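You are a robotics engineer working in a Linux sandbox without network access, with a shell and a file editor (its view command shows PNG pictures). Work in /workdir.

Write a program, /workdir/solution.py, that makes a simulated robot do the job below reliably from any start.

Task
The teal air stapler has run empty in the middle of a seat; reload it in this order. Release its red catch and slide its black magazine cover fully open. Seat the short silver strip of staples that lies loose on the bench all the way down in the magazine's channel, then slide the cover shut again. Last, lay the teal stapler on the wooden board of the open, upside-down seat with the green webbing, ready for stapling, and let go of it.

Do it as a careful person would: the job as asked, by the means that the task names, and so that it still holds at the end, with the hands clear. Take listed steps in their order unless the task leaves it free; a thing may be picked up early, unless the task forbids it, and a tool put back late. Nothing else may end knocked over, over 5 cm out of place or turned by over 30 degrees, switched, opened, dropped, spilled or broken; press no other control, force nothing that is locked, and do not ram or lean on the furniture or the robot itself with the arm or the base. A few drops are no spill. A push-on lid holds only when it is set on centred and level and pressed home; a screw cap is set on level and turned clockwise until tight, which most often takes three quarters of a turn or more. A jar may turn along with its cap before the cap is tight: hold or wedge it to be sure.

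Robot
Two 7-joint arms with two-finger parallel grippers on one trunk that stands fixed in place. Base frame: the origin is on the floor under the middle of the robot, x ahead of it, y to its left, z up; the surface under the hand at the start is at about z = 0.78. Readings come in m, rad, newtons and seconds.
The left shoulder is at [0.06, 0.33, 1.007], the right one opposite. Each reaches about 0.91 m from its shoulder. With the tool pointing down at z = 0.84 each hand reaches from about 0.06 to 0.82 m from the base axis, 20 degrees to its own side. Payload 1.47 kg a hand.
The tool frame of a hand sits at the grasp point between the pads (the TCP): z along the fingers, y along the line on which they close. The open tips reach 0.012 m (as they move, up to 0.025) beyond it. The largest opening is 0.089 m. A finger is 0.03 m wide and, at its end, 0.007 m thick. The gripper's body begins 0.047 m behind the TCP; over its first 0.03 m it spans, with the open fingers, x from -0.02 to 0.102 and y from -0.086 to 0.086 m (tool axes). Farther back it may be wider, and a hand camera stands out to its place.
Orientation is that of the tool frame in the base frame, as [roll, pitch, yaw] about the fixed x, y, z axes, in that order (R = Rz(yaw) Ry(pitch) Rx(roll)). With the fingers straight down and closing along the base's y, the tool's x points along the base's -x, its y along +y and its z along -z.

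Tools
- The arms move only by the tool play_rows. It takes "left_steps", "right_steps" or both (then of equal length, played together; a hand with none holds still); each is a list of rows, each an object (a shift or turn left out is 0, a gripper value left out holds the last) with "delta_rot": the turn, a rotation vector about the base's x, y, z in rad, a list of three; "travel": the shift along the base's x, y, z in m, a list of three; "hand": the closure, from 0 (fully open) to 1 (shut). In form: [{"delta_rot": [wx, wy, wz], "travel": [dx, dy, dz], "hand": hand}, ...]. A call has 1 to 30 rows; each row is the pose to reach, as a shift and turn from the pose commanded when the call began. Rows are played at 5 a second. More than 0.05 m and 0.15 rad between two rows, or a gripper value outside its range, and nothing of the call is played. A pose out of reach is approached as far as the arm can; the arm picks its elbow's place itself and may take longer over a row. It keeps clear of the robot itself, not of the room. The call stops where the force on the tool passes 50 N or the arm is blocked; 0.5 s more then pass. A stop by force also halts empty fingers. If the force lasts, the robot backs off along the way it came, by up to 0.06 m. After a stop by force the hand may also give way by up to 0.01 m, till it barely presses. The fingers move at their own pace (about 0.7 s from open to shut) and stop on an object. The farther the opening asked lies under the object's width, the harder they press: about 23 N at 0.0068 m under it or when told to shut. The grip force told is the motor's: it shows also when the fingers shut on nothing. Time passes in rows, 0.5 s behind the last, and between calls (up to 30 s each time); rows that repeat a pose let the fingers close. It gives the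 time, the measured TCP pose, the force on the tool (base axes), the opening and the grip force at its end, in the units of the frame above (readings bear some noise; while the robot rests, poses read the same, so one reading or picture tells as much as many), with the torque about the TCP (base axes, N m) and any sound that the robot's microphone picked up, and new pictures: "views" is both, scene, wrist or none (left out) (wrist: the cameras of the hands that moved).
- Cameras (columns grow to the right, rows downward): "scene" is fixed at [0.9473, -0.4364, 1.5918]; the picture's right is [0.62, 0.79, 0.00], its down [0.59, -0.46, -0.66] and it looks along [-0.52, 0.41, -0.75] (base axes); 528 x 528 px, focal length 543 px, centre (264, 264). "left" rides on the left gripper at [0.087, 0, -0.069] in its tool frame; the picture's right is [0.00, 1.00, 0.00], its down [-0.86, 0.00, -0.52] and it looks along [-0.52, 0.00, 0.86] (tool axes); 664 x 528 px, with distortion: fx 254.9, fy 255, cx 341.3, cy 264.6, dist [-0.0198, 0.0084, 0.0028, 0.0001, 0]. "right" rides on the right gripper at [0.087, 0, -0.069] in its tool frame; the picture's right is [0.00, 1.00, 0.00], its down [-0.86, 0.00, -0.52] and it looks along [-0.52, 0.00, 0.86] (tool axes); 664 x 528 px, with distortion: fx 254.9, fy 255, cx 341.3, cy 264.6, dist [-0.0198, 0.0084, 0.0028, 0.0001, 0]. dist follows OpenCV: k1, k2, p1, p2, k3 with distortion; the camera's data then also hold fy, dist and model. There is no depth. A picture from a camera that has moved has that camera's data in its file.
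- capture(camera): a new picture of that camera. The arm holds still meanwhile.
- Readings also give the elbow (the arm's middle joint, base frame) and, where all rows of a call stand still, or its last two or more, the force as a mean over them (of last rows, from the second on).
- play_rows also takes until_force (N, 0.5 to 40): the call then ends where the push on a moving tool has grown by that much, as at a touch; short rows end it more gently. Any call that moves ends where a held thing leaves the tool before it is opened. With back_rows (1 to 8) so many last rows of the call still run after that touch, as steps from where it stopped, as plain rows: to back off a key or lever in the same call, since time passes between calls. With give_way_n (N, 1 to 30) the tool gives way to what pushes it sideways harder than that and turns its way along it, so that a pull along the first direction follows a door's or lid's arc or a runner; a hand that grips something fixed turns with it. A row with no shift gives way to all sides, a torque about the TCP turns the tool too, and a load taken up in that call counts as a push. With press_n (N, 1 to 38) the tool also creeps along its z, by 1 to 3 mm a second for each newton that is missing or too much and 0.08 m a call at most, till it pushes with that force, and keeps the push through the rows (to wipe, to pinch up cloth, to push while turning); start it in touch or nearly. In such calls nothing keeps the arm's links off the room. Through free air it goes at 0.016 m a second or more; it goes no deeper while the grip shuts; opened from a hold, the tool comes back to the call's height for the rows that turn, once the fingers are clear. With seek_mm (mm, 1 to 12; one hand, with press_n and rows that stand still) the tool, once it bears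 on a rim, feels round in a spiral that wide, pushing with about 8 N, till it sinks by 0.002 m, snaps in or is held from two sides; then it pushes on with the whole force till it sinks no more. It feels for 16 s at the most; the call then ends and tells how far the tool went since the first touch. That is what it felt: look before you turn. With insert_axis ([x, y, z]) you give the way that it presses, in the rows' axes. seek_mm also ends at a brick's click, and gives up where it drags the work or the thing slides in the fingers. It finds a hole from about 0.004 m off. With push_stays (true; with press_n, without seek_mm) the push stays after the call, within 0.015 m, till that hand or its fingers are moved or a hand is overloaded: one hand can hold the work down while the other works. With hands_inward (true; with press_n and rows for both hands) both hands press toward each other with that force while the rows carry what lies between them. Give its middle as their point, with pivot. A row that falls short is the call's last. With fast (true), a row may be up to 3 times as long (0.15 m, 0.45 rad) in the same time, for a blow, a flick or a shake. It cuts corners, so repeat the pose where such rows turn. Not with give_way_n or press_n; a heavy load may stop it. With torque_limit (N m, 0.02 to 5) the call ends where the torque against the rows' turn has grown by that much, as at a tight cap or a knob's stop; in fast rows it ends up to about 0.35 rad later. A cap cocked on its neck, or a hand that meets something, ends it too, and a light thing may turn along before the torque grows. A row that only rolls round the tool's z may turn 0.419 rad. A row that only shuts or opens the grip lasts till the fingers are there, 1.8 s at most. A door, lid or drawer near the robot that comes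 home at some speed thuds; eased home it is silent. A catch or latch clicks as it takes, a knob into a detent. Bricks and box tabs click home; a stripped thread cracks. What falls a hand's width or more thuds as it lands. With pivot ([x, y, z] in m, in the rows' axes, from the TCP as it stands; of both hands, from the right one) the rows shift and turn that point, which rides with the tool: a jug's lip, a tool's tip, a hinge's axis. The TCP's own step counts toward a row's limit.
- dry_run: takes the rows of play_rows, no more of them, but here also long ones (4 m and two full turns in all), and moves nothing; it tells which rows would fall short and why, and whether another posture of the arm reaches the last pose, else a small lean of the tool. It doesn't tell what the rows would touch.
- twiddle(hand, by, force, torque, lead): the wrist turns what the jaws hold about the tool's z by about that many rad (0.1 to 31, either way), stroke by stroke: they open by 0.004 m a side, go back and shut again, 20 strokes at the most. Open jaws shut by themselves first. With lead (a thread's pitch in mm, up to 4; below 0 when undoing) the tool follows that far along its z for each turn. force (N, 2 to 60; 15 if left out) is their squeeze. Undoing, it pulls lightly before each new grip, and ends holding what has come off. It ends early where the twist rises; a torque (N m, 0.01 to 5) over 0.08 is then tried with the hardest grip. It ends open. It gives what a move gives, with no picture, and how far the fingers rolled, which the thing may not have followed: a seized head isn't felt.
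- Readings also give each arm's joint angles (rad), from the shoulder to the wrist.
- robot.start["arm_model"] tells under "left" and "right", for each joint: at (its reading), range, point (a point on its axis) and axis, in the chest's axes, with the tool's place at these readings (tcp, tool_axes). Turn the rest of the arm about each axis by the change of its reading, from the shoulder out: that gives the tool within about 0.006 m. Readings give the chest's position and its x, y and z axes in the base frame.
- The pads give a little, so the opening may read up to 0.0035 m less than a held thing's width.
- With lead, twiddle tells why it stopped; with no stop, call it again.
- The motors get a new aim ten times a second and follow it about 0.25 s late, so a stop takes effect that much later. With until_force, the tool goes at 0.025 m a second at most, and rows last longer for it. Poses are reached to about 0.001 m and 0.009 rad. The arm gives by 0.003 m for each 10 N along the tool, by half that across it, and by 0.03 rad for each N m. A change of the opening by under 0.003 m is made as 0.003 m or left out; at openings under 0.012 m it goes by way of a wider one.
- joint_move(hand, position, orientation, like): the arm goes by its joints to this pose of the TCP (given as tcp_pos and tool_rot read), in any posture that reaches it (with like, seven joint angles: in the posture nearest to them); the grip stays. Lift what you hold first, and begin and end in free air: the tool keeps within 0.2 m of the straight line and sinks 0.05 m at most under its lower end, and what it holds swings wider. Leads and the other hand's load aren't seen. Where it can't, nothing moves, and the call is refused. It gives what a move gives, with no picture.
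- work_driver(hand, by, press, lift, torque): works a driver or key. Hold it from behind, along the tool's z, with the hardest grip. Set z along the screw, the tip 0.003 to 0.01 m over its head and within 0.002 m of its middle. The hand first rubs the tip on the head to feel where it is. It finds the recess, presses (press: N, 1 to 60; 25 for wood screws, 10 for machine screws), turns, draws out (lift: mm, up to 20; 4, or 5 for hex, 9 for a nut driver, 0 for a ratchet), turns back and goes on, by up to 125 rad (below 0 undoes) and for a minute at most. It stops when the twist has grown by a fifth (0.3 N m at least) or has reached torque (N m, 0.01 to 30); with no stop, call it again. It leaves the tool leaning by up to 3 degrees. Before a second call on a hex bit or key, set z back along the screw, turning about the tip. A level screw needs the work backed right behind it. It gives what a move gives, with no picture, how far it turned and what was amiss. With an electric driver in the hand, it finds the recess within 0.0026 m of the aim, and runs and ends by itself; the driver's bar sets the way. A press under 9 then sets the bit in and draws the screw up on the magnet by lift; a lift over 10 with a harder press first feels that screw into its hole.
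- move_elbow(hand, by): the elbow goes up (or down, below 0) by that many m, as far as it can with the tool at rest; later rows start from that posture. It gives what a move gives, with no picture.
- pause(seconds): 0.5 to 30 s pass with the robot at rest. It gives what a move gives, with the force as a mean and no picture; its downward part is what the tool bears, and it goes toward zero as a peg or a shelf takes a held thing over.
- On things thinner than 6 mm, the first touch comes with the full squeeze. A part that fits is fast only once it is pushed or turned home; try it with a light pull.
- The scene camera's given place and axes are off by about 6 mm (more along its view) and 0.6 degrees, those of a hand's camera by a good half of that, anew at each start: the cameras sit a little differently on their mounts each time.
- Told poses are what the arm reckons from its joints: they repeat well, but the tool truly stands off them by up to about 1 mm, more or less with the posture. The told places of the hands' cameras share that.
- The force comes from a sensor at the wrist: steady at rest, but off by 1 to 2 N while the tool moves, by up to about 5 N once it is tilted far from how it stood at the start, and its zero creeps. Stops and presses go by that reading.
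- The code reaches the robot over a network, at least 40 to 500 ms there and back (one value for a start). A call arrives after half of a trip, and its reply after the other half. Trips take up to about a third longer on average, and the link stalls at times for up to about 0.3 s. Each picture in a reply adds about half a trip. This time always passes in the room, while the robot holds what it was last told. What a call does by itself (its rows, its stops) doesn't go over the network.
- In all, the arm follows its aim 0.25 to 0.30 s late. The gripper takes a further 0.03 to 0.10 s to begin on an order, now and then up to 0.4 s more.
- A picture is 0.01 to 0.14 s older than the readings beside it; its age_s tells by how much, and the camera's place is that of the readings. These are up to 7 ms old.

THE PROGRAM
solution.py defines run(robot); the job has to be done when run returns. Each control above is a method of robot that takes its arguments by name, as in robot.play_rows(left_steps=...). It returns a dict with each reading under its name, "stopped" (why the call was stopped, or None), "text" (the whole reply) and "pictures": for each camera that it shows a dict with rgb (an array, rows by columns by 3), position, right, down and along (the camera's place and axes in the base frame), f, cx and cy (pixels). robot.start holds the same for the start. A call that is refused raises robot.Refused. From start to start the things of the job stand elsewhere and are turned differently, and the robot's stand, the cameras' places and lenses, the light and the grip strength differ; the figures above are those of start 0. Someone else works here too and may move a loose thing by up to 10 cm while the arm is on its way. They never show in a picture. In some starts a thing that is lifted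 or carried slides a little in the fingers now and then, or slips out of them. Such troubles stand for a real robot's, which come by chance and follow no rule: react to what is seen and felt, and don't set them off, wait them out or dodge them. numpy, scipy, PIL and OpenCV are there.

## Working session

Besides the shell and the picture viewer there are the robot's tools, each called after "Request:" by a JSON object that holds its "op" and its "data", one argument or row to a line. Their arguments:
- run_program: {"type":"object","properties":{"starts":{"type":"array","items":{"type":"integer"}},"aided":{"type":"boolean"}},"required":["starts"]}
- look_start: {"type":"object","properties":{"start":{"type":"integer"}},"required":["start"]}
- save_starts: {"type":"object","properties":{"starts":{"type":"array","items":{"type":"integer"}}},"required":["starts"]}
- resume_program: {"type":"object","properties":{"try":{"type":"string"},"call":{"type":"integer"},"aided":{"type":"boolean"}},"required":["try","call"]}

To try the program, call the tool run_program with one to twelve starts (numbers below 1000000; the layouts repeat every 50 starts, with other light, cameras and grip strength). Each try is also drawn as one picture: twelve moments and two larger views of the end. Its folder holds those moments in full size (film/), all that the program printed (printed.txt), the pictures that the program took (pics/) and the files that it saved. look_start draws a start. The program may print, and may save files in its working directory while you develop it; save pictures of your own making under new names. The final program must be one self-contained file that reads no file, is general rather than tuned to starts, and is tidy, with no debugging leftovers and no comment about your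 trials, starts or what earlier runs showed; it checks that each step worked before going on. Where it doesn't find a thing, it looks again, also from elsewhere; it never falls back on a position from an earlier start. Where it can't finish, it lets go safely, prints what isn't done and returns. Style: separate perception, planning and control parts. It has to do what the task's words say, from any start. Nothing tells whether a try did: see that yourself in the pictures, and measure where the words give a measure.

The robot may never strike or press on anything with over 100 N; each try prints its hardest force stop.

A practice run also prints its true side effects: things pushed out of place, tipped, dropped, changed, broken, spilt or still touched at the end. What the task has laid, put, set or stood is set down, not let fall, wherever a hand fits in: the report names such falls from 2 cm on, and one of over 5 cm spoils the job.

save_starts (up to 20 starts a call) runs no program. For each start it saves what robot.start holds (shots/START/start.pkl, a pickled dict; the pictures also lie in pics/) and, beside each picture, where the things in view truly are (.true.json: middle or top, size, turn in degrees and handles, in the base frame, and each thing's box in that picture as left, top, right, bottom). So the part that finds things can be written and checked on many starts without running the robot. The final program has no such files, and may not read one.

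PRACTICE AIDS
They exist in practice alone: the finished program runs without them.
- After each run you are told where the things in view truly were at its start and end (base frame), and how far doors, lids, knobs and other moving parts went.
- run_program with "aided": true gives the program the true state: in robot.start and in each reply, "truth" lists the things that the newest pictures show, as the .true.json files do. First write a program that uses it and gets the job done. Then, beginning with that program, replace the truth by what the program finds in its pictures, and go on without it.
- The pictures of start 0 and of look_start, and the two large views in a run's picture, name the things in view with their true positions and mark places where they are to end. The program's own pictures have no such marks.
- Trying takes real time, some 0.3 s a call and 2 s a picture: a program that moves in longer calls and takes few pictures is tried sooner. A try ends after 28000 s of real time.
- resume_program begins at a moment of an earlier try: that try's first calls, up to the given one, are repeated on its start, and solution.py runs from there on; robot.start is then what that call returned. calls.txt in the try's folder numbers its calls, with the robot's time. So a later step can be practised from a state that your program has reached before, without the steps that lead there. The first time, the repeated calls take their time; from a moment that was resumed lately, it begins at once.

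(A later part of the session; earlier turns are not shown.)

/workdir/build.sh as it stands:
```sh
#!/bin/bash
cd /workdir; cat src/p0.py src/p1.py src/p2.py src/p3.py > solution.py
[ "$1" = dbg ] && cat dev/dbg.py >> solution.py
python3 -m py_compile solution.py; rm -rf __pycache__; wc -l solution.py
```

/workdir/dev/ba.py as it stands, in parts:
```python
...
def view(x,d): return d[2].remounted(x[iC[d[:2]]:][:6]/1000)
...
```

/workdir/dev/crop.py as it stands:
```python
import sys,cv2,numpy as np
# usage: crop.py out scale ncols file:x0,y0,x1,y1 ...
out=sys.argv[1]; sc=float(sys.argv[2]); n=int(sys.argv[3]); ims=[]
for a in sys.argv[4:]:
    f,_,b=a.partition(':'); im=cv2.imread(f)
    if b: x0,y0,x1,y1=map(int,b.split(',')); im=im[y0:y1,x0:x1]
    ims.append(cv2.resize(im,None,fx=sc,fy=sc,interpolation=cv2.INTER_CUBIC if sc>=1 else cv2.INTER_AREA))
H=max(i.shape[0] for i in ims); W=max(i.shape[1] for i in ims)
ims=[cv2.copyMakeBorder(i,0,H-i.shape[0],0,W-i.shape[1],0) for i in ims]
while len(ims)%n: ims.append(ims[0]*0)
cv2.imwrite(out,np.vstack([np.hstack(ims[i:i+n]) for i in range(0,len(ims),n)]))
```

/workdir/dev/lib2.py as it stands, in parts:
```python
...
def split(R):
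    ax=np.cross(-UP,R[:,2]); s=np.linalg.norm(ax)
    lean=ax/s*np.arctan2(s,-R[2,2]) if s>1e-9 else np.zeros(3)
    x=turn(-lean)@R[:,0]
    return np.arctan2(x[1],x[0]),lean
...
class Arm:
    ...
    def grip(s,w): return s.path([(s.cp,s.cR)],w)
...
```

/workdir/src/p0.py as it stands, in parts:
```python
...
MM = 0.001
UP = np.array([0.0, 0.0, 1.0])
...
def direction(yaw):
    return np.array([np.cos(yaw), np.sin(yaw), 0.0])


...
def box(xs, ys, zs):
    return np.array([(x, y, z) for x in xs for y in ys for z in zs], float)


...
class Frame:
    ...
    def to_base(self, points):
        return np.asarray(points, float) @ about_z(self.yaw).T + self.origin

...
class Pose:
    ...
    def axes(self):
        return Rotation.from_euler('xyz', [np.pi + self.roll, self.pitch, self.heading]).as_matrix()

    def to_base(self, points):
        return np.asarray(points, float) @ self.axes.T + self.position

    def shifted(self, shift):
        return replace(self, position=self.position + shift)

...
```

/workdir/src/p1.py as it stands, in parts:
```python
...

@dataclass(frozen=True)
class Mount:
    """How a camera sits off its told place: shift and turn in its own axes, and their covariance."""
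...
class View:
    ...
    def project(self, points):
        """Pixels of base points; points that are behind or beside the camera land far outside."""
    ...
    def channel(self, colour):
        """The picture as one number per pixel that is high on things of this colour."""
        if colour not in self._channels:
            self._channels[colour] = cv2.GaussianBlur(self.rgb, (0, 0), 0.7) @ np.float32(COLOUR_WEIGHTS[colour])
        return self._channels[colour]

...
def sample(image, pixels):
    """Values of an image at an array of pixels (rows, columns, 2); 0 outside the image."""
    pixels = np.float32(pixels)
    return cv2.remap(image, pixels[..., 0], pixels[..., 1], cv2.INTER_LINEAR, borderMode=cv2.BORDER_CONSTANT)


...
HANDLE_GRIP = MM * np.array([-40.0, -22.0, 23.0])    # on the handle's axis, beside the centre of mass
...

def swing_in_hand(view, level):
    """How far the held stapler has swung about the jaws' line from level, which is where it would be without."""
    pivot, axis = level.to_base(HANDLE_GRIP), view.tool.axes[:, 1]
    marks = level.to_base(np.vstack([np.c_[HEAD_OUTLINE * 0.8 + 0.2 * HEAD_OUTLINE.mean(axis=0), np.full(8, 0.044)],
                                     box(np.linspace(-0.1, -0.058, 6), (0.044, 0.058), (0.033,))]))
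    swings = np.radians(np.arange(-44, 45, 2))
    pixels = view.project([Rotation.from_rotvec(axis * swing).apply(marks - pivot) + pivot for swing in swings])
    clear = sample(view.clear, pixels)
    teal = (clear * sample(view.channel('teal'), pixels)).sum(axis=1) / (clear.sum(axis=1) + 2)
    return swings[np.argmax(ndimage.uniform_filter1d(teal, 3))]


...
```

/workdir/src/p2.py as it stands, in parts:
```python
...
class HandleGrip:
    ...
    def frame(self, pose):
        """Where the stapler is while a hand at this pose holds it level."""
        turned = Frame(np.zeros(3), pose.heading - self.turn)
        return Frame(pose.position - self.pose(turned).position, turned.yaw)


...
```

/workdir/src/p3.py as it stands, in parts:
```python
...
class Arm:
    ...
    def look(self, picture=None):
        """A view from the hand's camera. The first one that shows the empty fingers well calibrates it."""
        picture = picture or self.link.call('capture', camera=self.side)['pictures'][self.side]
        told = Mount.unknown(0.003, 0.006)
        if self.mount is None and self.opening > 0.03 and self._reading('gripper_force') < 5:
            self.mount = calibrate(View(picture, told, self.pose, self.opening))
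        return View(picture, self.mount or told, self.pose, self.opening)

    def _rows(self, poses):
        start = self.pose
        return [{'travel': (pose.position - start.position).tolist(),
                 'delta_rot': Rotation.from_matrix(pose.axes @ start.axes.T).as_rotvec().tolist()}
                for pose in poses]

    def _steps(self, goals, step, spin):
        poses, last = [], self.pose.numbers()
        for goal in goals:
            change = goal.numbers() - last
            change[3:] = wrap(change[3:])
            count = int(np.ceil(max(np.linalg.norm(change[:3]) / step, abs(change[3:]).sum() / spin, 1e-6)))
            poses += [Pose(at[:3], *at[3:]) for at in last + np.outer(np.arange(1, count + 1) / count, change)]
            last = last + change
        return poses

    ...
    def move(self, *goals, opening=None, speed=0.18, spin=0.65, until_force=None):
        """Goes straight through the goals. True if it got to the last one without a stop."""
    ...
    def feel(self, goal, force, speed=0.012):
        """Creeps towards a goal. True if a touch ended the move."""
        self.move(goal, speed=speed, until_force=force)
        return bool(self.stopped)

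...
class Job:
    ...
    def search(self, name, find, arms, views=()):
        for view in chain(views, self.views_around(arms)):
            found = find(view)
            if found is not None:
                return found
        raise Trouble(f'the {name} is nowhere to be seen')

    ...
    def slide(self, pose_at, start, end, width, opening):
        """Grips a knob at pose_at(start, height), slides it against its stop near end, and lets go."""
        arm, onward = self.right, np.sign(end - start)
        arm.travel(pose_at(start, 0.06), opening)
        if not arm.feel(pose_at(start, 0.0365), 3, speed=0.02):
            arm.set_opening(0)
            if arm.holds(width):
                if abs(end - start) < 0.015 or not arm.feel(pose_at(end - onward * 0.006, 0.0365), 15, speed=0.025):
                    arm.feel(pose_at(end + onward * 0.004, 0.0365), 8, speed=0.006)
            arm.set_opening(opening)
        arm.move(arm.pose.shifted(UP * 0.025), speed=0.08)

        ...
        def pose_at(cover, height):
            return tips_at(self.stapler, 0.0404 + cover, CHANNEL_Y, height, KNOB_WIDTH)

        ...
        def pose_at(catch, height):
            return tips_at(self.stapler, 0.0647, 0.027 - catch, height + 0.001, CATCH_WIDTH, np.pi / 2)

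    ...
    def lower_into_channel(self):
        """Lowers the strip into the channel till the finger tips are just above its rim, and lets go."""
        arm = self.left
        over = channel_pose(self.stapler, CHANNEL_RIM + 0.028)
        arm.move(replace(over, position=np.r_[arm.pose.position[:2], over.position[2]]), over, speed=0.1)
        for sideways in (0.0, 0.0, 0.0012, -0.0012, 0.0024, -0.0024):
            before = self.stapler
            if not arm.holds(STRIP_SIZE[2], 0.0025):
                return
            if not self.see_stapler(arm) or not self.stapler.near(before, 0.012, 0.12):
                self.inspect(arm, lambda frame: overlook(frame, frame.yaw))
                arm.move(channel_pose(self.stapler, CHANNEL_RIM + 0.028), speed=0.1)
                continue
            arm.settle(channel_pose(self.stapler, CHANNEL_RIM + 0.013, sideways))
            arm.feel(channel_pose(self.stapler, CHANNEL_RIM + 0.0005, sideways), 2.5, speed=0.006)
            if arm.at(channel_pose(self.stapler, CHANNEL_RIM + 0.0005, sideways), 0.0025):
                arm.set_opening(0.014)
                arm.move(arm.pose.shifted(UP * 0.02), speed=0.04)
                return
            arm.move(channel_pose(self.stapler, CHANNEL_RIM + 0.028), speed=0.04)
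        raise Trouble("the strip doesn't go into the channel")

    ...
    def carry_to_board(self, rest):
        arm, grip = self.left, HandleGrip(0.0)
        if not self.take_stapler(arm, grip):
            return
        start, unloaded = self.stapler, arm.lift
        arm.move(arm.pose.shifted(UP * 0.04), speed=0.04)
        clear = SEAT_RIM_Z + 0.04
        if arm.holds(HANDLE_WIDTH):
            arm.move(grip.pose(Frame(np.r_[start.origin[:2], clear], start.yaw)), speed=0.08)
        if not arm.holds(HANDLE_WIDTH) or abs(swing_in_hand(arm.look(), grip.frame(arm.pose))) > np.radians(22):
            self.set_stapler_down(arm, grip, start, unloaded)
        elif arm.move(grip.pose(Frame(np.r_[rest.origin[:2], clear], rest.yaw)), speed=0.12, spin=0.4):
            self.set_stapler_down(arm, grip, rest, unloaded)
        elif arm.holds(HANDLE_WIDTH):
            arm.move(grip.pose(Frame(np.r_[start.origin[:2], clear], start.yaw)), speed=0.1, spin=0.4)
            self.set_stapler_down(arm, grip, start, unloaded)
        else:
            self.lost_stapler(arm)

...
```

Request:
{"op": "run_program", "data": {
  "starts": [0],
  "aided": true
}}

```text
start 0: the program ran to its end; ended at 367 s after 170 calls; force stops 0; side effects: none; picture: runs/016_start0/film.png
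truly, at the start (base frame, m): magazine cover middle [0.494, -0.198, 0.813], slid to 0.0 (shut 0.0, open 0.095); staple strip middle [0.61, -0.34, 0.783], turned -28.0 degrees; teal stapler magazine top [0.546, -0.205, 0.797], turned 173.0 degrees; air stapler middle [0.491, -0.146, 0.803], turned 173.0 degrees; board of the open seat top [0.524, 0.308, 0.85], turned -121.0 degrees; loose thread middle [0.419, 0.045, 0.781]; loose thread middle [0.528, 0.0, 0.781]; teal stapler catch middle [0.421, -0.164, 0.816], slid to -0.0 (shut 0.0, open 0.01); stapler trigger middle [0.538, -0.168, 0.803], turned to -0.0 degrees (shut 0.0, open 17.0); seat cover edge middle [0.519, 0.31, 0.841], its own corners [[0.455, 0.628, 0.882], [0.201, 0.213, 0.882], [0.59, 0.012, 0.885], [0.819, 0.388, 0.886]], 36% lying open; open seat middle [0.522, 0.305, 0.817], turned -121.0 degrees; seat wadding middle [0.329, 0.421, 0.841], its own corners [[0.405, 0.57, 0.852], [0.231, 0.3, 0.854], [0.231, 0.243, 0.829], [0.443, 0.589, 0.829]], 86% lying open
truly, at the end (base frame, m): magazine cover middle [0.704, 0.262, 0.883], slid to -0.0 (shut 0.0, open 0.095); teal stapler magazine top [0.731, 0.307, 0.867], turned -121.0 degrees; air stapler middle [0.655, 0.28, 0.873], turned -121.0 degrees; board of the open seat top [0.524, 0.308, 0.85], turned -121.0 degrees; seat wadding middle [0.329, 0.421, 0.841], its own corners [[0.405, 0.57, 0.852], [0.231, 0.3, 0.854], [0.231, 0.243, 0.829], [0.443, 0.589, 0.829]], 86% lying open; seat cover edge middle [0.518, 0.309, 0.84], its own corners [[0.455, 0.628, 0.882], [0.206, 0.213, 0.883], [0.583, 0.016, 0.883], [0.819, 0.388, 0.886]], 41% lying open; open seat middle [0.522, 0.305, 0.817], turned -121.0 degrees; teal stapler catch middle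 [0.644, 0.209, 0.886], slid to 0.0 (shut 0.0, open 0.01); stapler trigger middle [0.694, 0.315, 0.873], turned to -0.0 degrees (shut 0.0, open 17.0); flat screwdriver middle [0.717, -0.374, 0.791], turned 132.0 degrees; seat standing on its edge middle [0.601, -0.832, 1.022], turned -57.0 degrees; air hose middle [0.386, -0.125, 0.714]
truly, parts that move: magazine cover slides from 0 (shut) to 95 (open) mm: 0 at the start, 0 to 95 on the way, -0 at the end; teal stapler catch slides from 0 (shut) to 10 (open) mm: -0 at the start, -0 to 10 on the way, 0 at the end; stapler trigger turns from 0 (shut) to 17 (open) degrees: -0 at the start, -0 to -0 on the way, -0 at the end
Done: find the things.
Done: put the stapler where both hands reach it.
Done: release the catch.
Done: open the cover.
Done: seat the strip.
Done: shut the cover.
Done: lay the stapler on the board.
```

```bash
cd /workdir && cut -c1-230 runs/016_start0/trace.txt | sed -n '24,400p' | grep -v ' capt ' | sed -e 's/stopped in row/row/; s/(right hand): the force on the tool changed by as mu/TOUCH/; s/(left hand): the force on the tool changed by as muc/TOUCH/; s/ q \[[^]]*\]//'
```

```text
  26.2 shift_stapler play r [0.4582, -0.2089, 0.8205] h173 w36.7 F [0.8, 1.5, -6.4]  
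  28.3 set_stapler_down play r [0.4579, -0.2095, 0.8104] h172 w36.7 F [0.3, -0.1, -6.2] row 6 TOUCHc 
  30.0 let_go_of_stapler play r [0.4587, -0.2088, 0.8103] h172 w55.3 F [0.0, 0.3, -0.1]  
  31.8 let_go_of_stapler play r [0.4585, -0.2089, 0.8545] h172 w55.3 F [-0.1, -0.5, -0.2]  
  33.4 let_go_of_stapler play r [0.4587, -0.2093, 0.9355] h172 w55.3 F [0.0, 0.2, 0.3]  
      turn_to_work 97.53970366562221
   dry every row is in reach
  40.7 take_stapler play r [0.4605, -0.1388, 0.9597] h-2 w47.2 F [1.3, 0.1, -2.3]  
  42.0 take_stapler play r [0.4605, -0.1362, 0.9287] h-8 w47.2 F [1.1, -0.3, -2.5]  
      stapler True [ 0.4421 -0.229   0.78  ] 173.1 cover 0.3 catch -0.3 ([80, 52, 20, 21], [88, 53, 20, 28]) ('TRUE', [0.444, -0.229, 0.803], 173.0, 0, -0.0, -0.0)
  44.2 take_stapler play r [0.4895, -0.1749, 0.8687] h-7 w47.2 F [1.0, -0.1, -2.5]  
      stapler True [ 0.4433 -0.229   0.78  ] 172.8 cover 0.5 catch None ([67, 54, 3, 16], [88, 60, 3, 36]) ('TRUE', [0.444, -0.229, 0.803], 173.0, 0, -0.0, -0.0)
  46.5 take_stapler play r [0.4894, -0.1821, 0.8561] h-7 w47.2 F [1.1, 0.0, -2.6]  
  47.6 take_stapler play r [0.489, -0.1823, 0.8548] h-7 w47.2 F [1.0, 0.0, -2.5]  
  48.7 take_stapler play r [0.489, -0.1823, 0.8549] h-8 w47.2 F [0.9, -0.3, -2.6]  
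  51.4 take_stapler play r [0.4874, -0.2044, 0.8163] h-7 w47.2 F [0.9, 0.0, -2.6]  
  53.3 take_stapler play r [0.4875, -0.2042, 0.8167] h-7 w36.0 F [1.8, 0.3, -2.5]  
  55.5 shift_stapler play r [0.4869, -0.2048, 0.8565] h-7 w36.0 F [1.1, 0.1, -11.9]  
  59.7 shift_stapler play r [0.4205, -0.1396, 0.8563] h89 w36.0 F [0.0, 1.2, -8.0]  
  63.9 set_stapler_down play r [0.4198, -0.1396, 0.8172] h90 w36.0 F [0.3, 0.5, -5.3] row 16 TOUCH 
  65.2 let_go_of_stapler play r [0.4206, -0.1392, 0.8177] h90 w46.8 F [1.0, 0.9, 1.2]  
  67.0 let_go_of_stapler play r [0.3972, -0.1396, 0.8563] h90 w46.8 F [0.8, 0.9, 1.0]  
  68.5 let_go_of_stapler play r [0.3572, -0.1405, 0.9252] h90 w46.8 F [1.1, 0.7, 1.2]  
  75.4 inspect play r [0.4559, -0.1632, 0.9591] h-84 w53.6 F [0.1, 0.3, -0.2]  
  76.8 inspect play r [0.4597, -0.1648, 0.9603] h-90 w53.6 F [0.0, 0.0, 0.0]  
      stapler True [ 0.4493 -0.1793  0.78  ] -90.8 cover 0.5 catch 0.1 ([33, 38, 33, 53], [33, 38, 33, 54]) ('TRUE', [0.451, -0.179, 0.803], -91.0, 0, 0.0, 0.0)
  78.6 inspect play r [0.4598, -0.1651, 0.9602] h-91 w53.6 F [0.2, 0.3, -0.2]  
      stapler True [ 0.4493 -0.1792  0.78  ] -90.8 cover 0.3 catch 0.1 ([33, 38, 33, 52], [33, 38, 33, 54]) ('TRUE', [0.451, -0.179, 0.803], -91.0, 0, 0.0, 0.0)
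  81.3 steady_stapler play r [0.4572, -0.2941, 0.9605] h-91 w53.6 F [0.0, 0.2, 0.0]  
  86.6 steady_stapler play l [0.4403, -0.0803, 0.8703] h89 w0.0 F [0.0, 0.1, 0.0]  
  89.6 steady_stapler play l [0.4414, -0.0798, 0.8503] h89 w0.0 F [0.0, 0.0, 0.4] row 10 TOUCH 
  91.9 steady_stapler play l [0.4418, -0.0801, 0.8503] h89 w0.0 F [-2.5, 3.9, 11.9]  
  94.4 push_catch play r [0.4929, -0.2477, 0.8654] h-91 w0.0 F [0.3, -0.1, -0.1]  
  96.6 push_catch play r [0.4914, -0.248, 0.8417] h-91 w0.0 F [0.1, 0.3, 0.0]  
 100.1 push_catch play r [0.4739, -0.2484, 0.8428] h-91 w0.0 F [3.7, -1.3, -1.3]  
 101.7 push_catch play r [0.4873, -0.2465, 0.8454] h-91 w0.0 F [0.1, 0.1, 0.0]  
 103.0 push_catch play r [0.488, -0.2465, 0.8705] h-91 w0.0 F [0.3, 0.1, 0.2]  
 104.6 stop_steadying play l [0.4405, -0.0802, 0.8638] h89 w0.0 F [0.4, 0.3, 0.1]  
 109.2 park play l [0.4206, 0.4006, 1.0599] h0 w0.0 F [0.2, 0.1, 0.3]  
 111.7 inspect play r [0.4588, -0.1645, 0.9599] h-91 w54.4 F [0.2, 0.1, 0.0]  
      stapler True [ 0.4475 -0.1797  0.78  ] -91.6 cover 0.5 catch 10.1 ([33, 39, 34, 48], [33, 39, 34, 54]) ('TRUE', [0.449, -0.18, 0.803], -91.0, 0, 0.0, 0.01)
 113.4 inspect play r [0.4586, -0.1654, 0.96] h-92 w54.4 F [0.1, 0.0, -0.1]  
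      stapler True [ 0.4479 -0.1799  0.78  ] -91.6 cover 0.4 catch 10.1 ([33, 38, 34, 53], [34, 38, 34, 54]) ('TRUE', [0.449, -0.18, 0.803], -91.0, 0, 0.0, 0.01)
 116.3 steady_stapler play r [0.4545, -0.2957, 0.9598] h-92 w54.4 F [0.1, 0.2, 0.1]  
 120.9 steady_stapler play l [0.4404, -0.0812, 0.8707] h89 w0.0 F [0.1, 0.1, 0.5]  
 124.0 steady_stapler play l [0.441, -0.08, 0.8505] h89 w0.0 F [0.6, 0.4, 0.8] row 10 TOUCH 
 126.1 steady_stapler play l [0.4411, -0.0802, 0.8505] h89 w0.0 F [-3.2, 5.1, 11.4]  
 129.1 slide play r [0.4978, -0.2219, 0.8653] h-92 w34.4 F [0.2, -0.1, 0.2]  
 131.2 slide play r [0.4982, -0.223, 0.8417] h-92 w34.4 F [0.0, 0.1, 0.1]  
 132.6 slide play r [0.4985, -0.223, 0.8421] h-92 w20.0 F [1.6, -0.4, 0.1]  
 137.1 slide play r [0.4952, -0.31, 0.8418] h-92 w20.0 F [2.3, 1.1, 1.6]  
 139.9 slide play r [0.494, -0.3188, 0.8423] h-92 w20.0 F [1.0, 5.4, 0.7]  
 142.0 slide play r [0.4937, -0.3187, 0.8424] h-92 w34.4 F [0.1, 0.3, 0.4]  
 143.3 slide play r [0.4943, -0.3213, 0.8671] h-92 w34.4 F [0.1, 0.0, -0.3]  
 144.8 stop_steadying play l [0.4406, -0.0803, 0.8635] h88 w0.0 F [0.1, 0.2, 0.0]  
 149.4 park play l [0.4201, 0.4001, 1.0603] h-0 w0.0 F [0.3, 0.1, 0.1]  
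 152.3 inspect play r [0.4582, -0.1646, 0.9601] h-92 w54.4 F [0.3, -0.1, 0.2]  
      stapler True [ 0.4468 -0.1808  0.78  ] -92.1 cover 95.3 catch 10.0 ([34, 53, 32, 50], [34, 53, 32, 55]) ('TRUE', [0.448, -0.18, 0.803], -92.0, 0, 0.095, 0.01)
 156.1 close_in_on_strip play r [0.6095, -0.3425, 0.9124] h-117 w54.4 F [0.2, 0.1, 0.3]  
      fit_strip (([0.6088, -0.3408, 0.78], 151.9), ([0.61, -0.34, 0.783], -28.0))
 158.2 close_in_on_strip play r [0.6086, -0.3407, 0.8273] h-118 w54.4 F [0.1, -0.1, 0.4]  
      fit_strip (([0.6086, -0.3416, 0.78], 151.1), ([0.61, -0.34, 0.783], -28.0))
 160.3 pick_strip play r [0.6083, -0.341, 0.8144] h-119 w54.4 F [0.6, 0.1, 0.0]  
 161.4 pick_strip play r [0.6091, -0.3412, 0.8147] h-119 w54.4 F [0.0, 0.1, 0.1]  
 162.5 pick_strip play r [0.6085, -0.3422, 0.8147] h-119 w54.4 F [0.1, 0.2, 0.2]  
 165.9 pick_strip play r [0.6084, -0.3422, 0.8008] h-119 w54.4 F [0.1, 0.2, 1.1] row 12 TOUCH 
 167.0 pick_strip play r [0.6084, -0.3421, 0.803] h-119 w54.4 F [0.0, 0.1, 0.1]  
 168.4 pick_strip play r [0.6085, -0.3421, 0.8028] h-119 w40.0 F [0.4, 0.1, 0.1]  
 170.3 pick_strip play r [0.6085, -0.3419, 0.843] h-119 w40.0 F [0.4, 0.2, 0.0]  
      plan_hand_over [ 0.587 -0.166  0.83 ]
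 173.3 hand_over play r [0.5876, -0.1812, 0.8462] h-90 w40.0 F [-3.4, 2.1, 3.4]  
 174.5 hand_over play r [0.5877, -0.181, 0.8438] h-90 w40.0 F [-2.8, 1.9, 3.3]  
 175.7 hand_over play r [0.587, -0.1817, 0.8454] h-90 w40.0 F [-3.0, 1.8, 3.5]  
 176.8 hand_over play r [0.5871, -0.1812, 0.8458] h-90 w40.0 F [-3.0, 1.8, 3.5]  
 182.0 hand_over play l [0.5878, -0.1136, 0.8834] h0 w23.9 F [-1.2, 1.8, -1.1]  
 183.9 hand_over play l [0.5873, -0.1305, 0.8651] h0 w23.9 F [-0.7, 1.6, -1.1]  
 186.3 hand_over play l [0.5876, -0.1477, 0.8472] h0 w23.9 F [-0.8, 2.0, -1.1]  
 187.9 hand_over play l [0.5871, -0.1487, 0.8477] h-0 w5.9 F [-1.4, 0.1, 0.2]  
 189.2 hand_over play r [0.588, -0.1808, 0.8452] h-90 w54.0 F [-2.8, 1.9, 3.5]  
 191.4 hand_over play r [0.5866, -0.2239, 0.8877] h-90 w54.0 F [-2.5, 2.0, 3.3]  
 197.2 park play r [0.4004, -0.4404, 1.0295] h-0 w54.0 F [0.0, -0.1, 0.2]  
 200.2 lower_into_channel play l [0.5859, -0.1476, 0.8535] h-44 w5.9 F [0.6, 1.0, -0.2]  ['left hand out of reach, approached as far as the arm can: row 10 (row 10: the arm is stretched; shor
      stapler False [ 0.4468 -0.1808  0.78  ] -92.1 cover 95.3 catch 10.0 ([34, 53, 32, 50], [34, 53, 32, 55]) ('TRUE', [0.448, -0.18, 0.803], -92.0, 0, 0.095, 0.01)
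 202.0 inspect play l [0.585, -0.1462, 0.865] h-44 w5.9 F [0.3, 1.0, -0.2]  ['left hand out of reach, approached as far as the arm can: row 1 (row 1: the arm is stretched; short by 0.024 m an
 203.1 inspect play l [0.5849, -0.1448, 0.8753] h-44 w5.9 F [-0.3, 0.9, 0.8]  ['left hand out of reach, approached as far as the arm can: row 1 (row 1: the arm is stretched; short by 0.02 m a
 205.4 inspect join l [0.4575, -0.166, 1.0108] h-92 w5.9 F [0.4, 0.6, 0.2]  
 206.7 inspect play l [0.4579, -0.1659, 0.9599] h-92 w5.9 F [0.4, 0.2, 0.6]  
      stapler True [ 0.4487 -0.1805  0.78  ] -92.2 cover 95.2 catch 10.2 ([17, 53, 33, 49], [19, 53, 33, 54]) ('TRUE', [0.448, -0.18, 0.803], -92.0, 0, 0.095, 0.01)
 209.5 lower_into_channel play l [0.5009, -0.1255, 0.8611] h-92 w5.9 F [0.0, 0.1, 0.6]  
      stapler True [ 0.448  -0.1801  0.78  ] -92.3 cover 95.2 catch None ([38, 110, 11, 0], [38, 110, 31, 0]) ('TRUE', [0.448, -0.18, 0.803], -92.0, 0, 0.095, 0.01)
 211.9 lower_into_channel play l [0.5016, -0.1237, 0.8468] h-92 w5.9 F [0.0, 0.1, 0.3]  
 213.1 lower_into_channel play l [0.5019, -0.1239, 0.8473] h-92 w5.9 F [0.5, 0.2, -0.1]  
 214.3 lower_into_channel play l [0.5014, -0.1247, 0.8472] h-92 w5.9 F [0.4, 0.0, 0.1]  
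 217.3 lower_into_channel play l [0.5011, -0.1241, 0.8345] h-92 w5.9 F [0.0, 0.1, 0.3]  
 218.7 lower_into_channel play l [0.5012, -0.1241, 0.8348] h-92 w14.0 F [1.1, -0.1, 1.0]  
 220.2 lower_into_channel play l [0.5006, -0.1237, 0.8542] h-92 w14.0 F [0.2, -0.2, 0.1]  
 221.5 strip_is_seated play l [0.5014, -0.1071, 0.8936] h-92 w30.1 F [0.5, -0.1, -0.1]  
      strip_in_channel (np.float64(-0.05649999999999995), {'name': 'staple strip', 'centre': [0.5, -0.125, 0.803], 'size': [0.04, 0.012, 0.006], 'yaw': -92.0, 'tilt': 90, 'foot_top_z': [0.797, 0.809]})
 224.1 strip_is_seated play l [0.5024, -0.1269, 0.8493] h-92 w0.0 F [0.1, -0.2, 0.5]  
 227.9 strip_is_seated play l [0.5015, -0.1272, 0.8339] h-92 w0.0 F [0.0, 0.0, 1.1] row 13 TOUCH 
 229.4 strip_is_seated play l [0.5012, -0.1263, 0.8635] h-92 w0.0 F [0.2, 0.1, -0.1]  
 234.4 park play l [0.4195, 0.4, 1.06] h0 w0.0 F [0.0, 0.0, 0.0]  
 238.5 inspect play r [0.458, -0.1659, 0.96] h-92 w54.0 F [0.6, 0.2, 0.0]  
      stapler True [ 0.4469 -0.1805  0.78  ] -92.1 cover 95.4 catch 10.1 ([33, 53, 34, 51], [33, 53, 34, 54]) ('TRUE', [0.448, -0.18, 0.803], -92.0, 0, 0.095, 0.01)
 241.2 steady_stapler play r [0.4526, -0.2963, 0.9599] h-92 w54.0 F [0.2, 0.3, -0.2]  
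 245.8 steady_stapler play l [0.4412, -0.0804, 0.87] h88 w0.0 F [0.5, 0.2, 0.5]  
 248.8 steady_stapler play l [0.4407, -0.0816, 0.8505] h88 w0.0 F [0.3, 0.2, 0.9] row 11 TOUCH 
 250.9 steady_stapler play l [0.4409, -0.0817, 0.8505] h88 w0.0 F [-4.3, 2.9, 11.3]  
 253.6 slide play r [0.4924, -0.3181, 0.8651] h-92 w34.0 F [0.6, 0.0, 0.2]  
 255.7 slide play r [0.4935, -0.3182, 0.8418] h-92 w34.0 F [0.3, 0.3, 0.0]  
 257.0 slide play r [0.4935, -0.318, 0.842] h-92 w20.0 F [1.6, 0.2, 0.1]  
 261.6 slide play r [0.4967, -0.2294, 0.8421] h-92 w20.0 F [2.3, -1.0, -0.1]  
 264.3 slide play r [0.497, -0.2232, 0.842] h-92 w20.0 F [1.5, -7.1, 2.9]  ['heard: thud']
 265.6 slide play r [0.496, -0.2183, 0.842] h-92 w34.4 F [0.4, 0.1, -0.1]  
 267.0 slide play r [0.4959, -0.2186, 0.8672] h-92 w34.4 F [0.1, 0.2, -0.3]  
 268.7 stop_steadying play l [0.4407, -0.0813, 0.8641] h88 w0.0 F [0.4, 0.3, -0.2]  
 273.2 park play l [0.4197, 0.3999, 1.0595] h-0 w0.0 F [0.3, 0.1, 0.3]  
 275.4 inspect play r [0.4574, -0.1666, 0.9595] h-92 w54.4 F [0.5, 0.3, 0.0]  
      stapler True [ 0.4465 -0.1805  0.78  ] -92.3 cover 0.4 catch 10.1 ([34, 38, 33, 50], [34, 38, 34, 54]) ('TRUE', [0.448, -0.18, 0.803], -92.0, 0, 0.0, 0.01)
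 277.1 inspect play r [0.4573, -0.165, 0.9604] h-92 w54.4 F [0.4, 0.1, 0.1]  
      stapler True [ 0.4465 -0.1805  0.78  ] -92.3 cover 0.4 catch 10.1 ([33, 38, 34, 54], [33, 38, 34, 54]) ('TRUE', [0.448, -0.18, 0.803], -92.0, 0, 0.0, 0.01)
 280.0 steady_stapler play r [0.4517, -0.2964, 0.9602] h-92 w54.4 F [0.5, 0.0, -0.1]  
 284.5 steady_stapler play l [0.4408, -0.0809, 0.8701] h88 w0.0 F [0.5, 0.3, 0.3]  
 287.5 steady_stapler play l [0.4404, -0.0813, 0.8503] h88 w0.0 F [0.2, 0.1, 0.8] row 11 TOUCH 
 289.7 steady_stapler play l [0.4406, -0.0813, 0.8503] h88 w0.0 F [-4.2, 2.8, 11.2]  
 294.7 slide play r [0.461, -0.2463, 0.8663] h-2 w27.2 F [0.4, 0.3, -0.2]  
 296.8 slide play r [0.4602, -0.2458, 0.8432] h-2 w27.2 F [0.4, 0.1, 0.1]  
 298.2 slide play r [0.4604, -0.2461, 0.8427] h-2 w16.7 F [-0.9, -2.3, 0.4]  
 301.7 slide play r [0.4729, -0.2466, 0.8425] h-2 w17.3 F [-4.9, -2.7, 1.9]  
 303.5 slide play r [0.4728, -0.2465, 0.8427] h-2 w26.8 F [0.4, 0.2, -0.1]  
 304.9 slide play r [0.4752, -0.2465, 0.8684] h-2 w26.8 F [0.6, 0.1, 0.0]  
 306.4 stop_steadying play l [0.4403, -0.0812, 0.8644] h88 w0.0 F [0.2, 0.3, 0.1]  
 310.9 park play l [0.4193, 0.4005, 1.0594] h0 w0.0 F [-0.1, 0.0, 0.4]  
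 315.5 inspect play r [0.4567, -0.165, 0.9601] h-92 w54.0 F [0.4, 0.1, 0.0]  
      stapler True [ 0.4485 -0.181   0.78  ] -91.6 cover 0.3 catch 0.1 ([33, 38, 33, 53], [33, 38, 33, 54]) ('TRUE', [0.45, -0.181, 0.803], -91.0, 0, 0.0, 0.0)
 320.2 park play r [0.3999, -0.4403, 1.0297] h0 w54.0 F [0.5, 0.2, -0.1]  
      plan_rest_on_board ([0.6541, 0.2812, 0.85], -120.6)
 325.5 take_stapler play l [0.3551, -0.1537, 0.9289] h-92 w46.4 F [-0.6, 0.5, -0.1]  
      stapler True [ 0.4501 -0.1809  0.78  ] -91.7 cover -0.1 catch -0.0 ([27, 34, 33, 48], [29, 34, 33, 58]) ('TRUE', [0.45, -0.181, 0.803], -91.0, 0, 0.0, 0.0)
 327.6 take_stapler play l [0.3911, -0.1387, 0.8684] h-92 w46.4 F [-0.9, 0.5, -0.5]  
      stapler True [ 0.4501 -0.1809  0.78  ] -92.0 cover None catch 0.1 ([25, 29, 53, 5], [26, 29, 55, 18]) ('TRUE', [0.45, -0.181, 0.803], -91.0, 0, 0.0, 0.0)
 329.7 take_stapler play l [0.3999, -0.1396, 0.8549] h-92 w46.4 F [-1.2, 0.5, -0.8]  
 330.8 take_stapler play l [0.3989, -0.1387, 0.8558] h-92 w46.4 F [-0.7, 0.9, -0.8]  
 331.9 take_stapler play l [0.4002, -0.139, 0.8557] h-92 w46.4 F [-0.7, 0.5, -0.6]  
 334.7 take_stapler play l [0.4211, -0.1402, 0.8161] h-92 w46.4 F [-0.9, 0.4, -0.4]  
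 336.2 take_stapler play l [0.4216, -0.1398, 0.8164] h-92 w36.0 F [0.6, 2.4, -0.2]  
 338.3 carry_to_board play l [0.4214, -0.1397, 0.8556] h-92 w36.0 F [-1.3, 0.9, -10.5]  
 340.7 carry_to_board play l [0.421, -0.1401, 0.9667] h-92 w36.0 F [-0.9, 0.4, -10.2]  
      swing_in_hand (np.float64(22.0), 13)
 346.8 carry_to_board play l [0.648, 0.3316, 0.9652] h-121 w36.0 F [-1.5, 0.2, -10.7]  
 349.4 set_stapler_down play l [0.65, 0.3304, 0.9273] h-120 w36.0 F [-0.7, 0.8, -9.7]  
 353.7 set_stapler_down play l [0.6502, 0.3303, 0.8872] h-121 w36.0 F [-0.1, 0.4, -4.0] row 17 TOUCH 
 355.8 let_go_of_stapler play l [0.6485, 0.3301, 0.8859] h-121 w46.8 F [-0.6, 1.3, -0.8]  
 357.6 let_go_of_stapler play l [0.6291, 0.341, 0.9244] h-121 w46.8 F [-0.6, 0.8, -0.7]  
 359.2 let_go_of_stapler play l [0.5946, 0.3615, 0.9937] h-121 w46.8 F [-1.0, 1.2, -0.8]  
 360.3 inspect play l [0.5866, 0.3517, 0.9996] h-121 w46.8 F [-0.4, 1.2, -0.5]  
      stapler True [0.656  0.2795 0.85  ] -121.2 cover -0.4 catch 0.0 ([30, 33, 32, 40], [30, 34, 32, 58]) ('TRUE', [0.655, 0.28, 0.873], -121.0, 0, -0.0, 0.0)
 366.7 park play l [0.4203, 0.3997, 1.0603] h-0 w46.8 F [0.4, 0.4, 0.5]  
```

View /workdir/runs/016_start0/film.png

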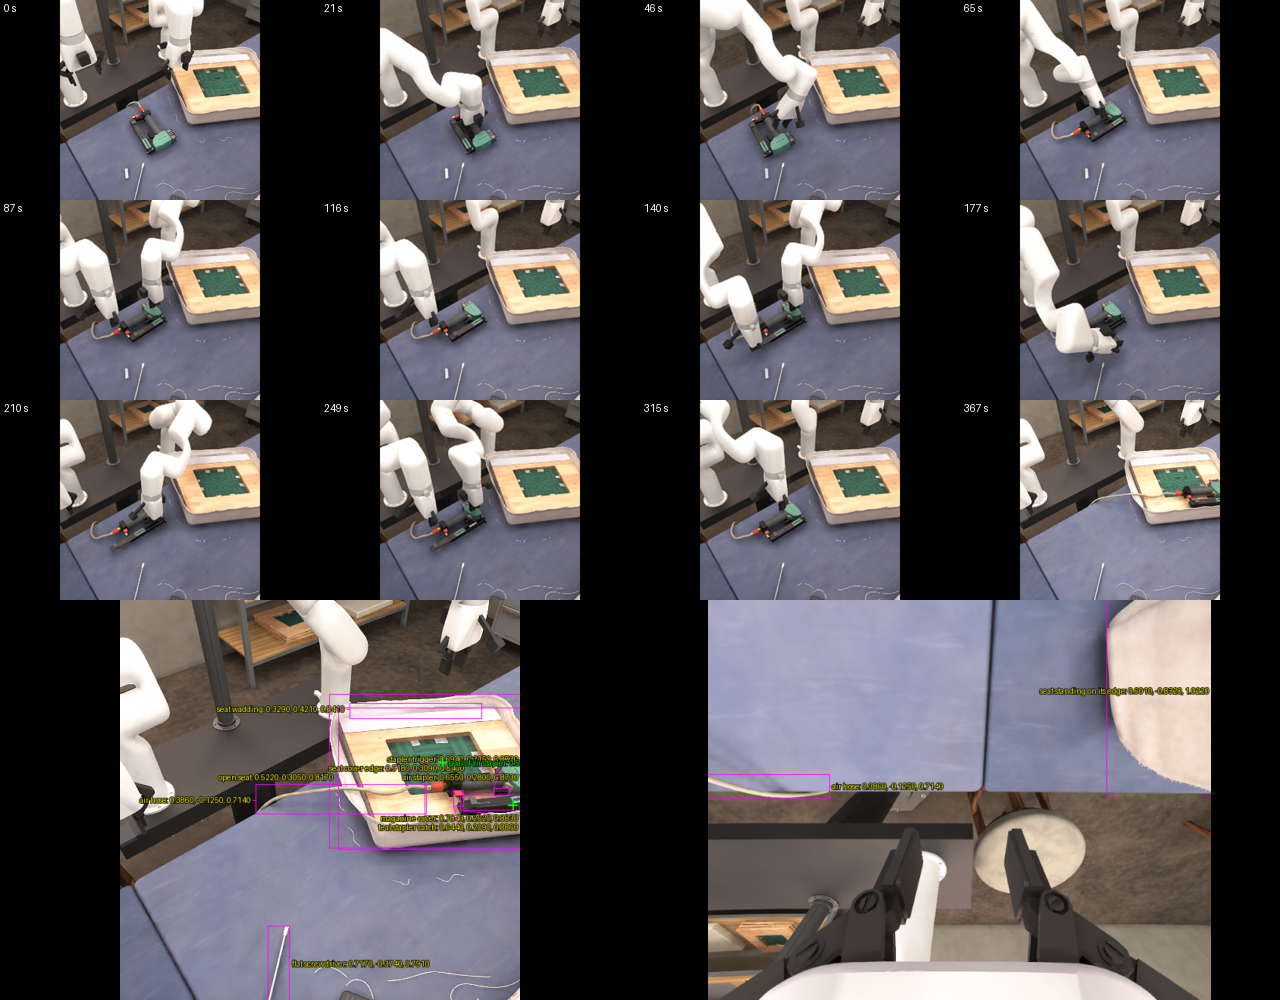

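```bash
cd /workdir && cut -c1-330 runs/016_start0/trace.txt | sed -n '7,24p'; ls runs/016_start0/pics | tr '\n' ' '; ls runs/016_start0/film; cat runs/016_start0/calls.txt | tail -25 | cut -c1-150
```

```text
   8.8 park play l [0.4195, 0.3995, 1.0598] h0 w88.7 F [0.4, -0.3, 0.0] q [-0.1, -0.4, -0.1, 2.2, -0.0, 1.4, -0.2]  
      plan_work_place ([0.45, -0.18, 0.78], -90.0)
      turn_to_work 97.704250583899
   dry right hand would fall short: row 5, 6, 7, 8, 9 (row 5: joint 7 at its end (1 is at the shoulder); short by 0.026 m and 1.728 rad; another posture of the arm reaches the last pose)
   dry right hand would fall short: row 5, 6, 7, 8 (row 5: joint 7 at its end (1 is at the shoulder); short by 0.026 m and 1.728 rad; another posture of the arm reaches the last pose)
   dry right hand would fall short: row 5, 6, 7, 8, 9 (row 5: joint 7 at its end (1 is at the shoulder); short by 0.02 m and 1.676 rad; another posture of the arm reaches the last pose)
   dry every row is in reach
  14.2 take_stapler play r [0.491, -0.1238, 0.9399] h172 w54.7 F [-0.2, -0.2, -0.2] q [2.3, -0.3, -1.7, 2.1, -0.3, 1.1, -2.3]  
  14.2 see_stapler capt r [0.491, -0.1238, 0.9399] h172 w54.7 F [-0.2, -0.2, -0.2] q [2.3, -0.3, -1.7, 2.1, -0.3, 1.1, -2.3]  
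      stapler True [ 0.4907 -0.1473  0.78  ] 172.3 cover None catch -0.1 ([39, 10, 32, 56], [39, 10, 34, 56]) ('TRUE', [0.491, -0.146, 0.803], 173.0, 0, 0.0, -0.0)
  16.4 take_stapler play r [0.5048, -0.1277, 0.87] h172 w54.7 F [-0.1, 0.1, -0.2] q [2.5, -0.4, -2.0, 2.1, -0.5, 0.9, -2.2]  
  16.4 see_stapler capt r [0.5048, -0.1277, 0.87] h172 w54.7 F [-0.1, 0.1, -0.2] q [2.5, -0.4, -2.0, 2.1, -0.5, 0.9, -2.2]  
      stapler True [ 0.4904 -0.1472  0.78  ] 172.2 cover None catch -0.0 ([51, 2, 58, 59], [51, 2, 59, 74]) ('TRUE', [0.491, -0.146, 0.803], 173.0, 0, 0.0, -0.0)
  18.4 take_stapler play r [0.5056, -0.1269, 0.8548] h172 w54.7 F [0.4, 0.1, 0.2] q [2.5, -0.5, -2.0, 2.1, -0.5, 0.9, -2.2]  
  21.1 take_stapler play r [0.505, -0.1273, 0.8102] h172 w54.7 F [0.1, 0.1, 0.0] q [2.6, -0.5, -2.1, 2.1, -0.6, 0.8, -2.1]  
  22.6 take_stapler play r [0.505, -0.127, 0.8105] h172 w36.7 F [-1.4, 0.0, 2.4] q [2.6, -0.5, -2.1, 2.1, -0.6, 0.8, -2.1]  
  24.0 shift_stapler play r [0.5047, -0.1274, 0.8155] h172 w36.7 F [-1.0, -0.8, -7.3] q [2.6, -0.5, -2.1, 2.1, -0.6, 0.8, -2.1]  
  26.2 shift_stapler play r [0.4582, -0.2089, 0.8205] h173 w36.7 F [0.8, 1.5, -6.4] q [2.1, -0.3, -1.8, 2.4, -0.4, 0.7, -2.4]  
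000_left.json 000_left.png 000_right.json 000_right.png 000_scene.json 000_scene.png 002_left.json 002_left.png 011_right.json 011_right.png 013_right.json 013_right.png 030_right.json 030_right.png 032_right.json 032_right.png 051_right.json 051_right.png 053_right.json 053_right.png 071_right.json 071_right.png 073_right.json 073_right.png 093_right.json 093_right.png 095_right.json 095_right.png 098_right.json 098_right.png 122_left.json 122_left.png 127_left.json 127_left.png 130_left.json 130_left.png 139_left.json 139_left.png 146_right.json 146_right.png 163_right.json 163_right.png 165_right.json 165_right.png 182_right.json 182_right.png 185_left.json 185_left.png 187_left.json 187_left.png 196_left.json 196_left.png 205_left.json 205_left.png 00_0s.png
01_21s.png
02_46s.png
03_65s.png
04_87s.png
05_116s.png
06_140s.png
07_177s.png
08_210s.png
09_249s.png
10_315s.png
11_367s.png
146 310.9 s play_rows
147 315.5 s play_rows
148 315.8 s capture
149 320.2 s play_rows
150 325.5 s play_rows
151 325.9 s capture
152 327.6 s play_rows
153 328.0 s capture
154 329.7 s play_rows
155 330.8 s play_rows
156 331.9 s play_rows
157 334.7 s play_rows
158 336.2 s play_rows
159 338.3 s play_rows
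160 340.7 s play_rows
161 341.1 s capture
162 346.8 s play_rows
163 349.4 s play_rows
164 353.7 s play_rows
165 355.8 s play_rows
166 357.6 s play_rows
167 359.2 s play_rows
168 360.3 s play_rows
169 360.7 s capture
170 366.7 s play_rows
```

View /workdir/start0/pics/000_scene.png

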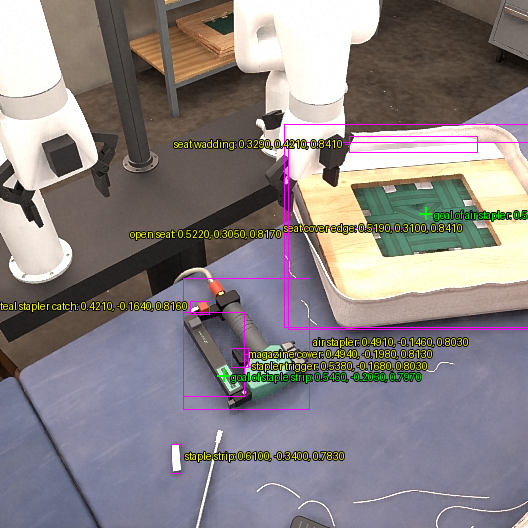

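```bash
cd /workdir && cat dev/ds.py | head -60; cat runs/016_start0/pics/196_left.json | head -c 900; python3 dev/crop.py /tmp/a.png 1 2 runs/016_start0/pics/196_left.png:0,0,664,528 runs/016_start0/pics/139_left.png:0,0,664,528
```

```text
import sys,glob,pickle,numpy as np,cv2
sys.path.insert(0,'/workdir/dev')
def lib(*parts):
    import types
    m=types.ModuleType('sol'); sys.modules['sol']=m
    exec(compile(''.join(open('/workdir/src/%s.py'%p).read() for p in parts),'sol','exec'),m.__dict__); return m
def mkview(m,pic,read,hand,mount=None):
    if hand=='scene': return m.View(pic,m.Mount.unknown(0.006,0.01))
    r,p,h=read[hand+'_tool_rot']
    return m.View(pic,mount or m.Mount.unknown(0.003,0.006),m.Pose(np.array(read[hand+'_tcp_pos']),h,p,m.wrap(r-np.pi)),read[hand+'_width'])
def dataset(m,tag,mounts={}):
    out=[]
    for f in sorted(glob.glob('/workdir/runs/014_*/d_%s_*.pkl'%tag)):
        d=pickle.load(open(f,'rb')); hand=f.split('_')[-2]
        out.append((f.split('/')[-2],hand,mkview(m,d['pic'],d['read'],hand,mounts.get((f.split('/')[-2],hand))),d['truth']))
    return out
def draw(m,view,solids,sc=3,im=None):
    if im is None: im=cv2.resize(view.rgb[:,:,::-1].astype(np.uint8),None,fx=sc,fy=sc,interpolation=cv2.INTER_CUBIC)
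    for s in solids:
        px=(view.project(s)+0.5)*sc-0.5
        cv2.polylines(im,[cv2.convexHull(np.int32(px*16))],True,(0,255,255),1,cv2.LINE_AA,4)
    return im
{"position": [0.3839, -0.2259, 1.0258], "right": [-0.8632, 0.0227, -0.5043], "down": [-0.2364, 0.8645, 0.4436], "along": [0.446, 0.5022, -0.7409], "f": 254.9, "cx": 341.3, "cy": 264.6, "fy": 255.0, "dist": [-0.0198, 0.0084, 0.0028, 0.0001, 0], "model": "radial", "age_s": 0.031}
```

View /tmp/a.png

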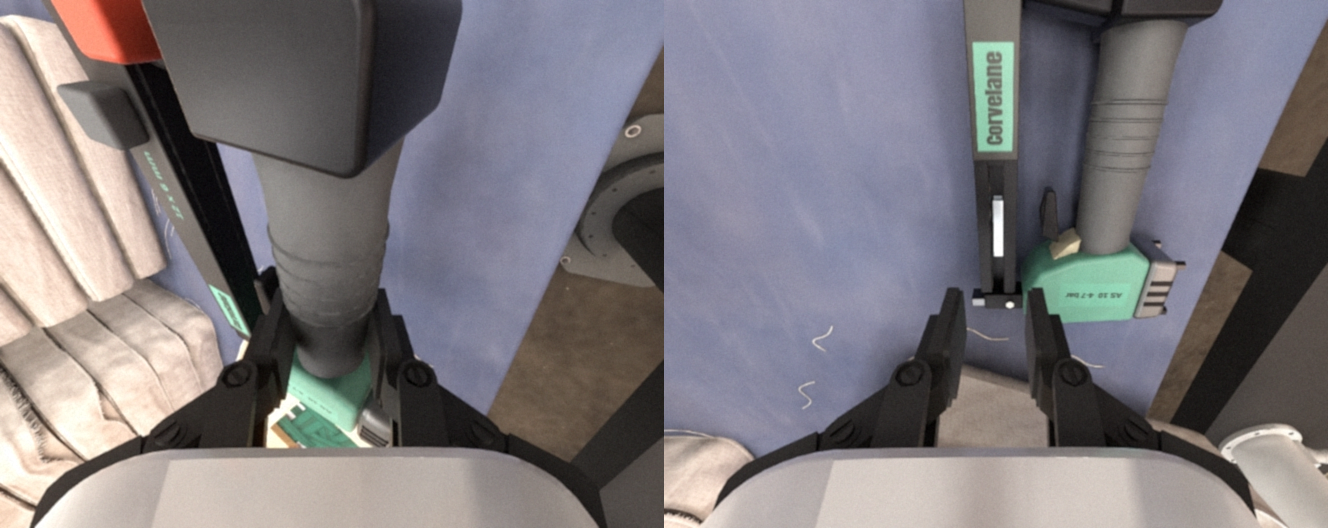

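```bash
cd /workdir && python3 - <<'E'
p=open('src/p1.py').read()
a=p.index("def swing_in_hand"); b=p.index("@dataclass(frozen=True)\nclass Seat")
p=p[:a]+'''def droop_in_hand(view, level):
    """How far the held stapler's tail has swung down about the jaws' line; level is where it would be without."""
    pivot, axis = level.to_base(HANDLE_GRIP), view.tool.axes[:, 1]
    axis = axis * np.sign(axis @ direction(level.yaw + np.pi / 2))
    catch = level.to_base(MM * box((59, 65, 71), (17, 23, 29), (44,))) - pivot
    droops = np.radians(np.arange(-16, 70, 1))
    pixels = view.project([Rotation.from_rotvec(axis * droop).apply(catch) + pivot for droop in droops])
    red = (sample(view.channel('red'), pixels) > 60).mean(axis=1)
    return droops[red > 0.8 * red.max()].mean() if red.max() > 0.3 else droops[0]


'''+p[b:]
open('src/p1.py','w').write(p)
p=open('src/p3.py').read()
a=p.index("    def _rows(self, poses):"); b=p.index("    def _steps(")
p=p[:a]+'''    def _rows(self, poses):
        start, rows, last = self.pose, [], np.zeros(3)
        for pose in poses:
            turn = Rotation.from_matrix(pose.axes @ start.axes.T).as_rotvec()
            other_way = turn * (1 - 2 * np.pi / (np.linalg.norm(turn) + 1e-9))
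            last = min(turn, other_way, key=lambda each: np.linalg.norm(each - last))
            rows.append({'travel': (pose.position - start.position).tolist(), 'delta_rot': last.tolist()})
        return rows

'''+p[b:]
p=p.replace("abs(swing_in_hand(arm.look(), grip.frame(arm.pose))) > np.radians(22)","droop_in_hand(arm.look(), grip.frame(arm.pose)) > np.radians(20)")
p=p.replace("""        arm.move(replace(over, position=np.r_[arm.pose.position[:2], over.position[2]]), over, speed=0.1)
""","""        arm.move(over.shifted(UP * 0.015), over, speed=0.1)
""")
p=p.replace("arm.feel(pose_at(end + onward * 0.004, 0.0365), 8, speed=0.006)","arm.feel(pose_at(end + onward * 0.004, 0.0365), 8, speed=0.003)")
open('src/p3.py','w').write(p)
p=open('dev/dbg.py').read()
p=p.replace("swing_in_hand","droop_in_hand")
open('dev/dbg.py','w').write(p)
E
cat > dev/tr.py <<'E'
"""compact view of a trace: tr.py RUNGLOB [t0 t1] ; without times only the anomalies"""
import sys,glob,re,numpy as np
def short(l):
    l=re.sub(r'stopped in row (\d+) \((left|right) hand\): the force on the tool changed.*?( \[|$)',r'TOUCH\3',l)
    l=l.replace('out of reach, approached as far as the arm can','OOR').replace('np.float64','')
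    if '-q' not in sys.argv: l=re.sub(r' q \[[^]]*\]','',l)
    return l.rstrip()[:250]
args=[a for a in sys.argv[1:] if a!='-q']
for d in sorted(glob.glob('/workdir/runs/'+args[0]+'*')):
    try: L=open(d+'/trace.txt').read().split('\n')
    except Exception: continue
    print('==',d.split('/')[-1]); t=0
    for l in L:
        m=re.match(r'\s*(\d+\.\d) ',l)
        if m: t=float(m.group(1))
        if len(args)>1:
            if float(args[1])<=t<=float(args[2]) and ' capt ' not in l: print(short(l))
            continue
        if ' capt ' in l: continue
        F=re.search(r'F (\[[^]]*\])',l); big=F and np.linalg.norm(eval(F.group(1)))>15.5
        tail=l.split('] ')[-1] if m else ''
        odd=m and ("['" in l or '["' in l or ('stopped' in l and 'changed by' not in l) or ' join ' in l or big)
        if odd or 'False' in l or 'would fall' in l or 'droop' in l or 'None)' in l[:40] or 'in_channel' in l or 'turn_to' in l or 'calibrate None' in l or '(None' in l or 'find_seat None' in l: print('' if m else '@%.0f'%t,short(l)[:230])
E
./build.sh dbg
```

```text
1366 solution.py
```

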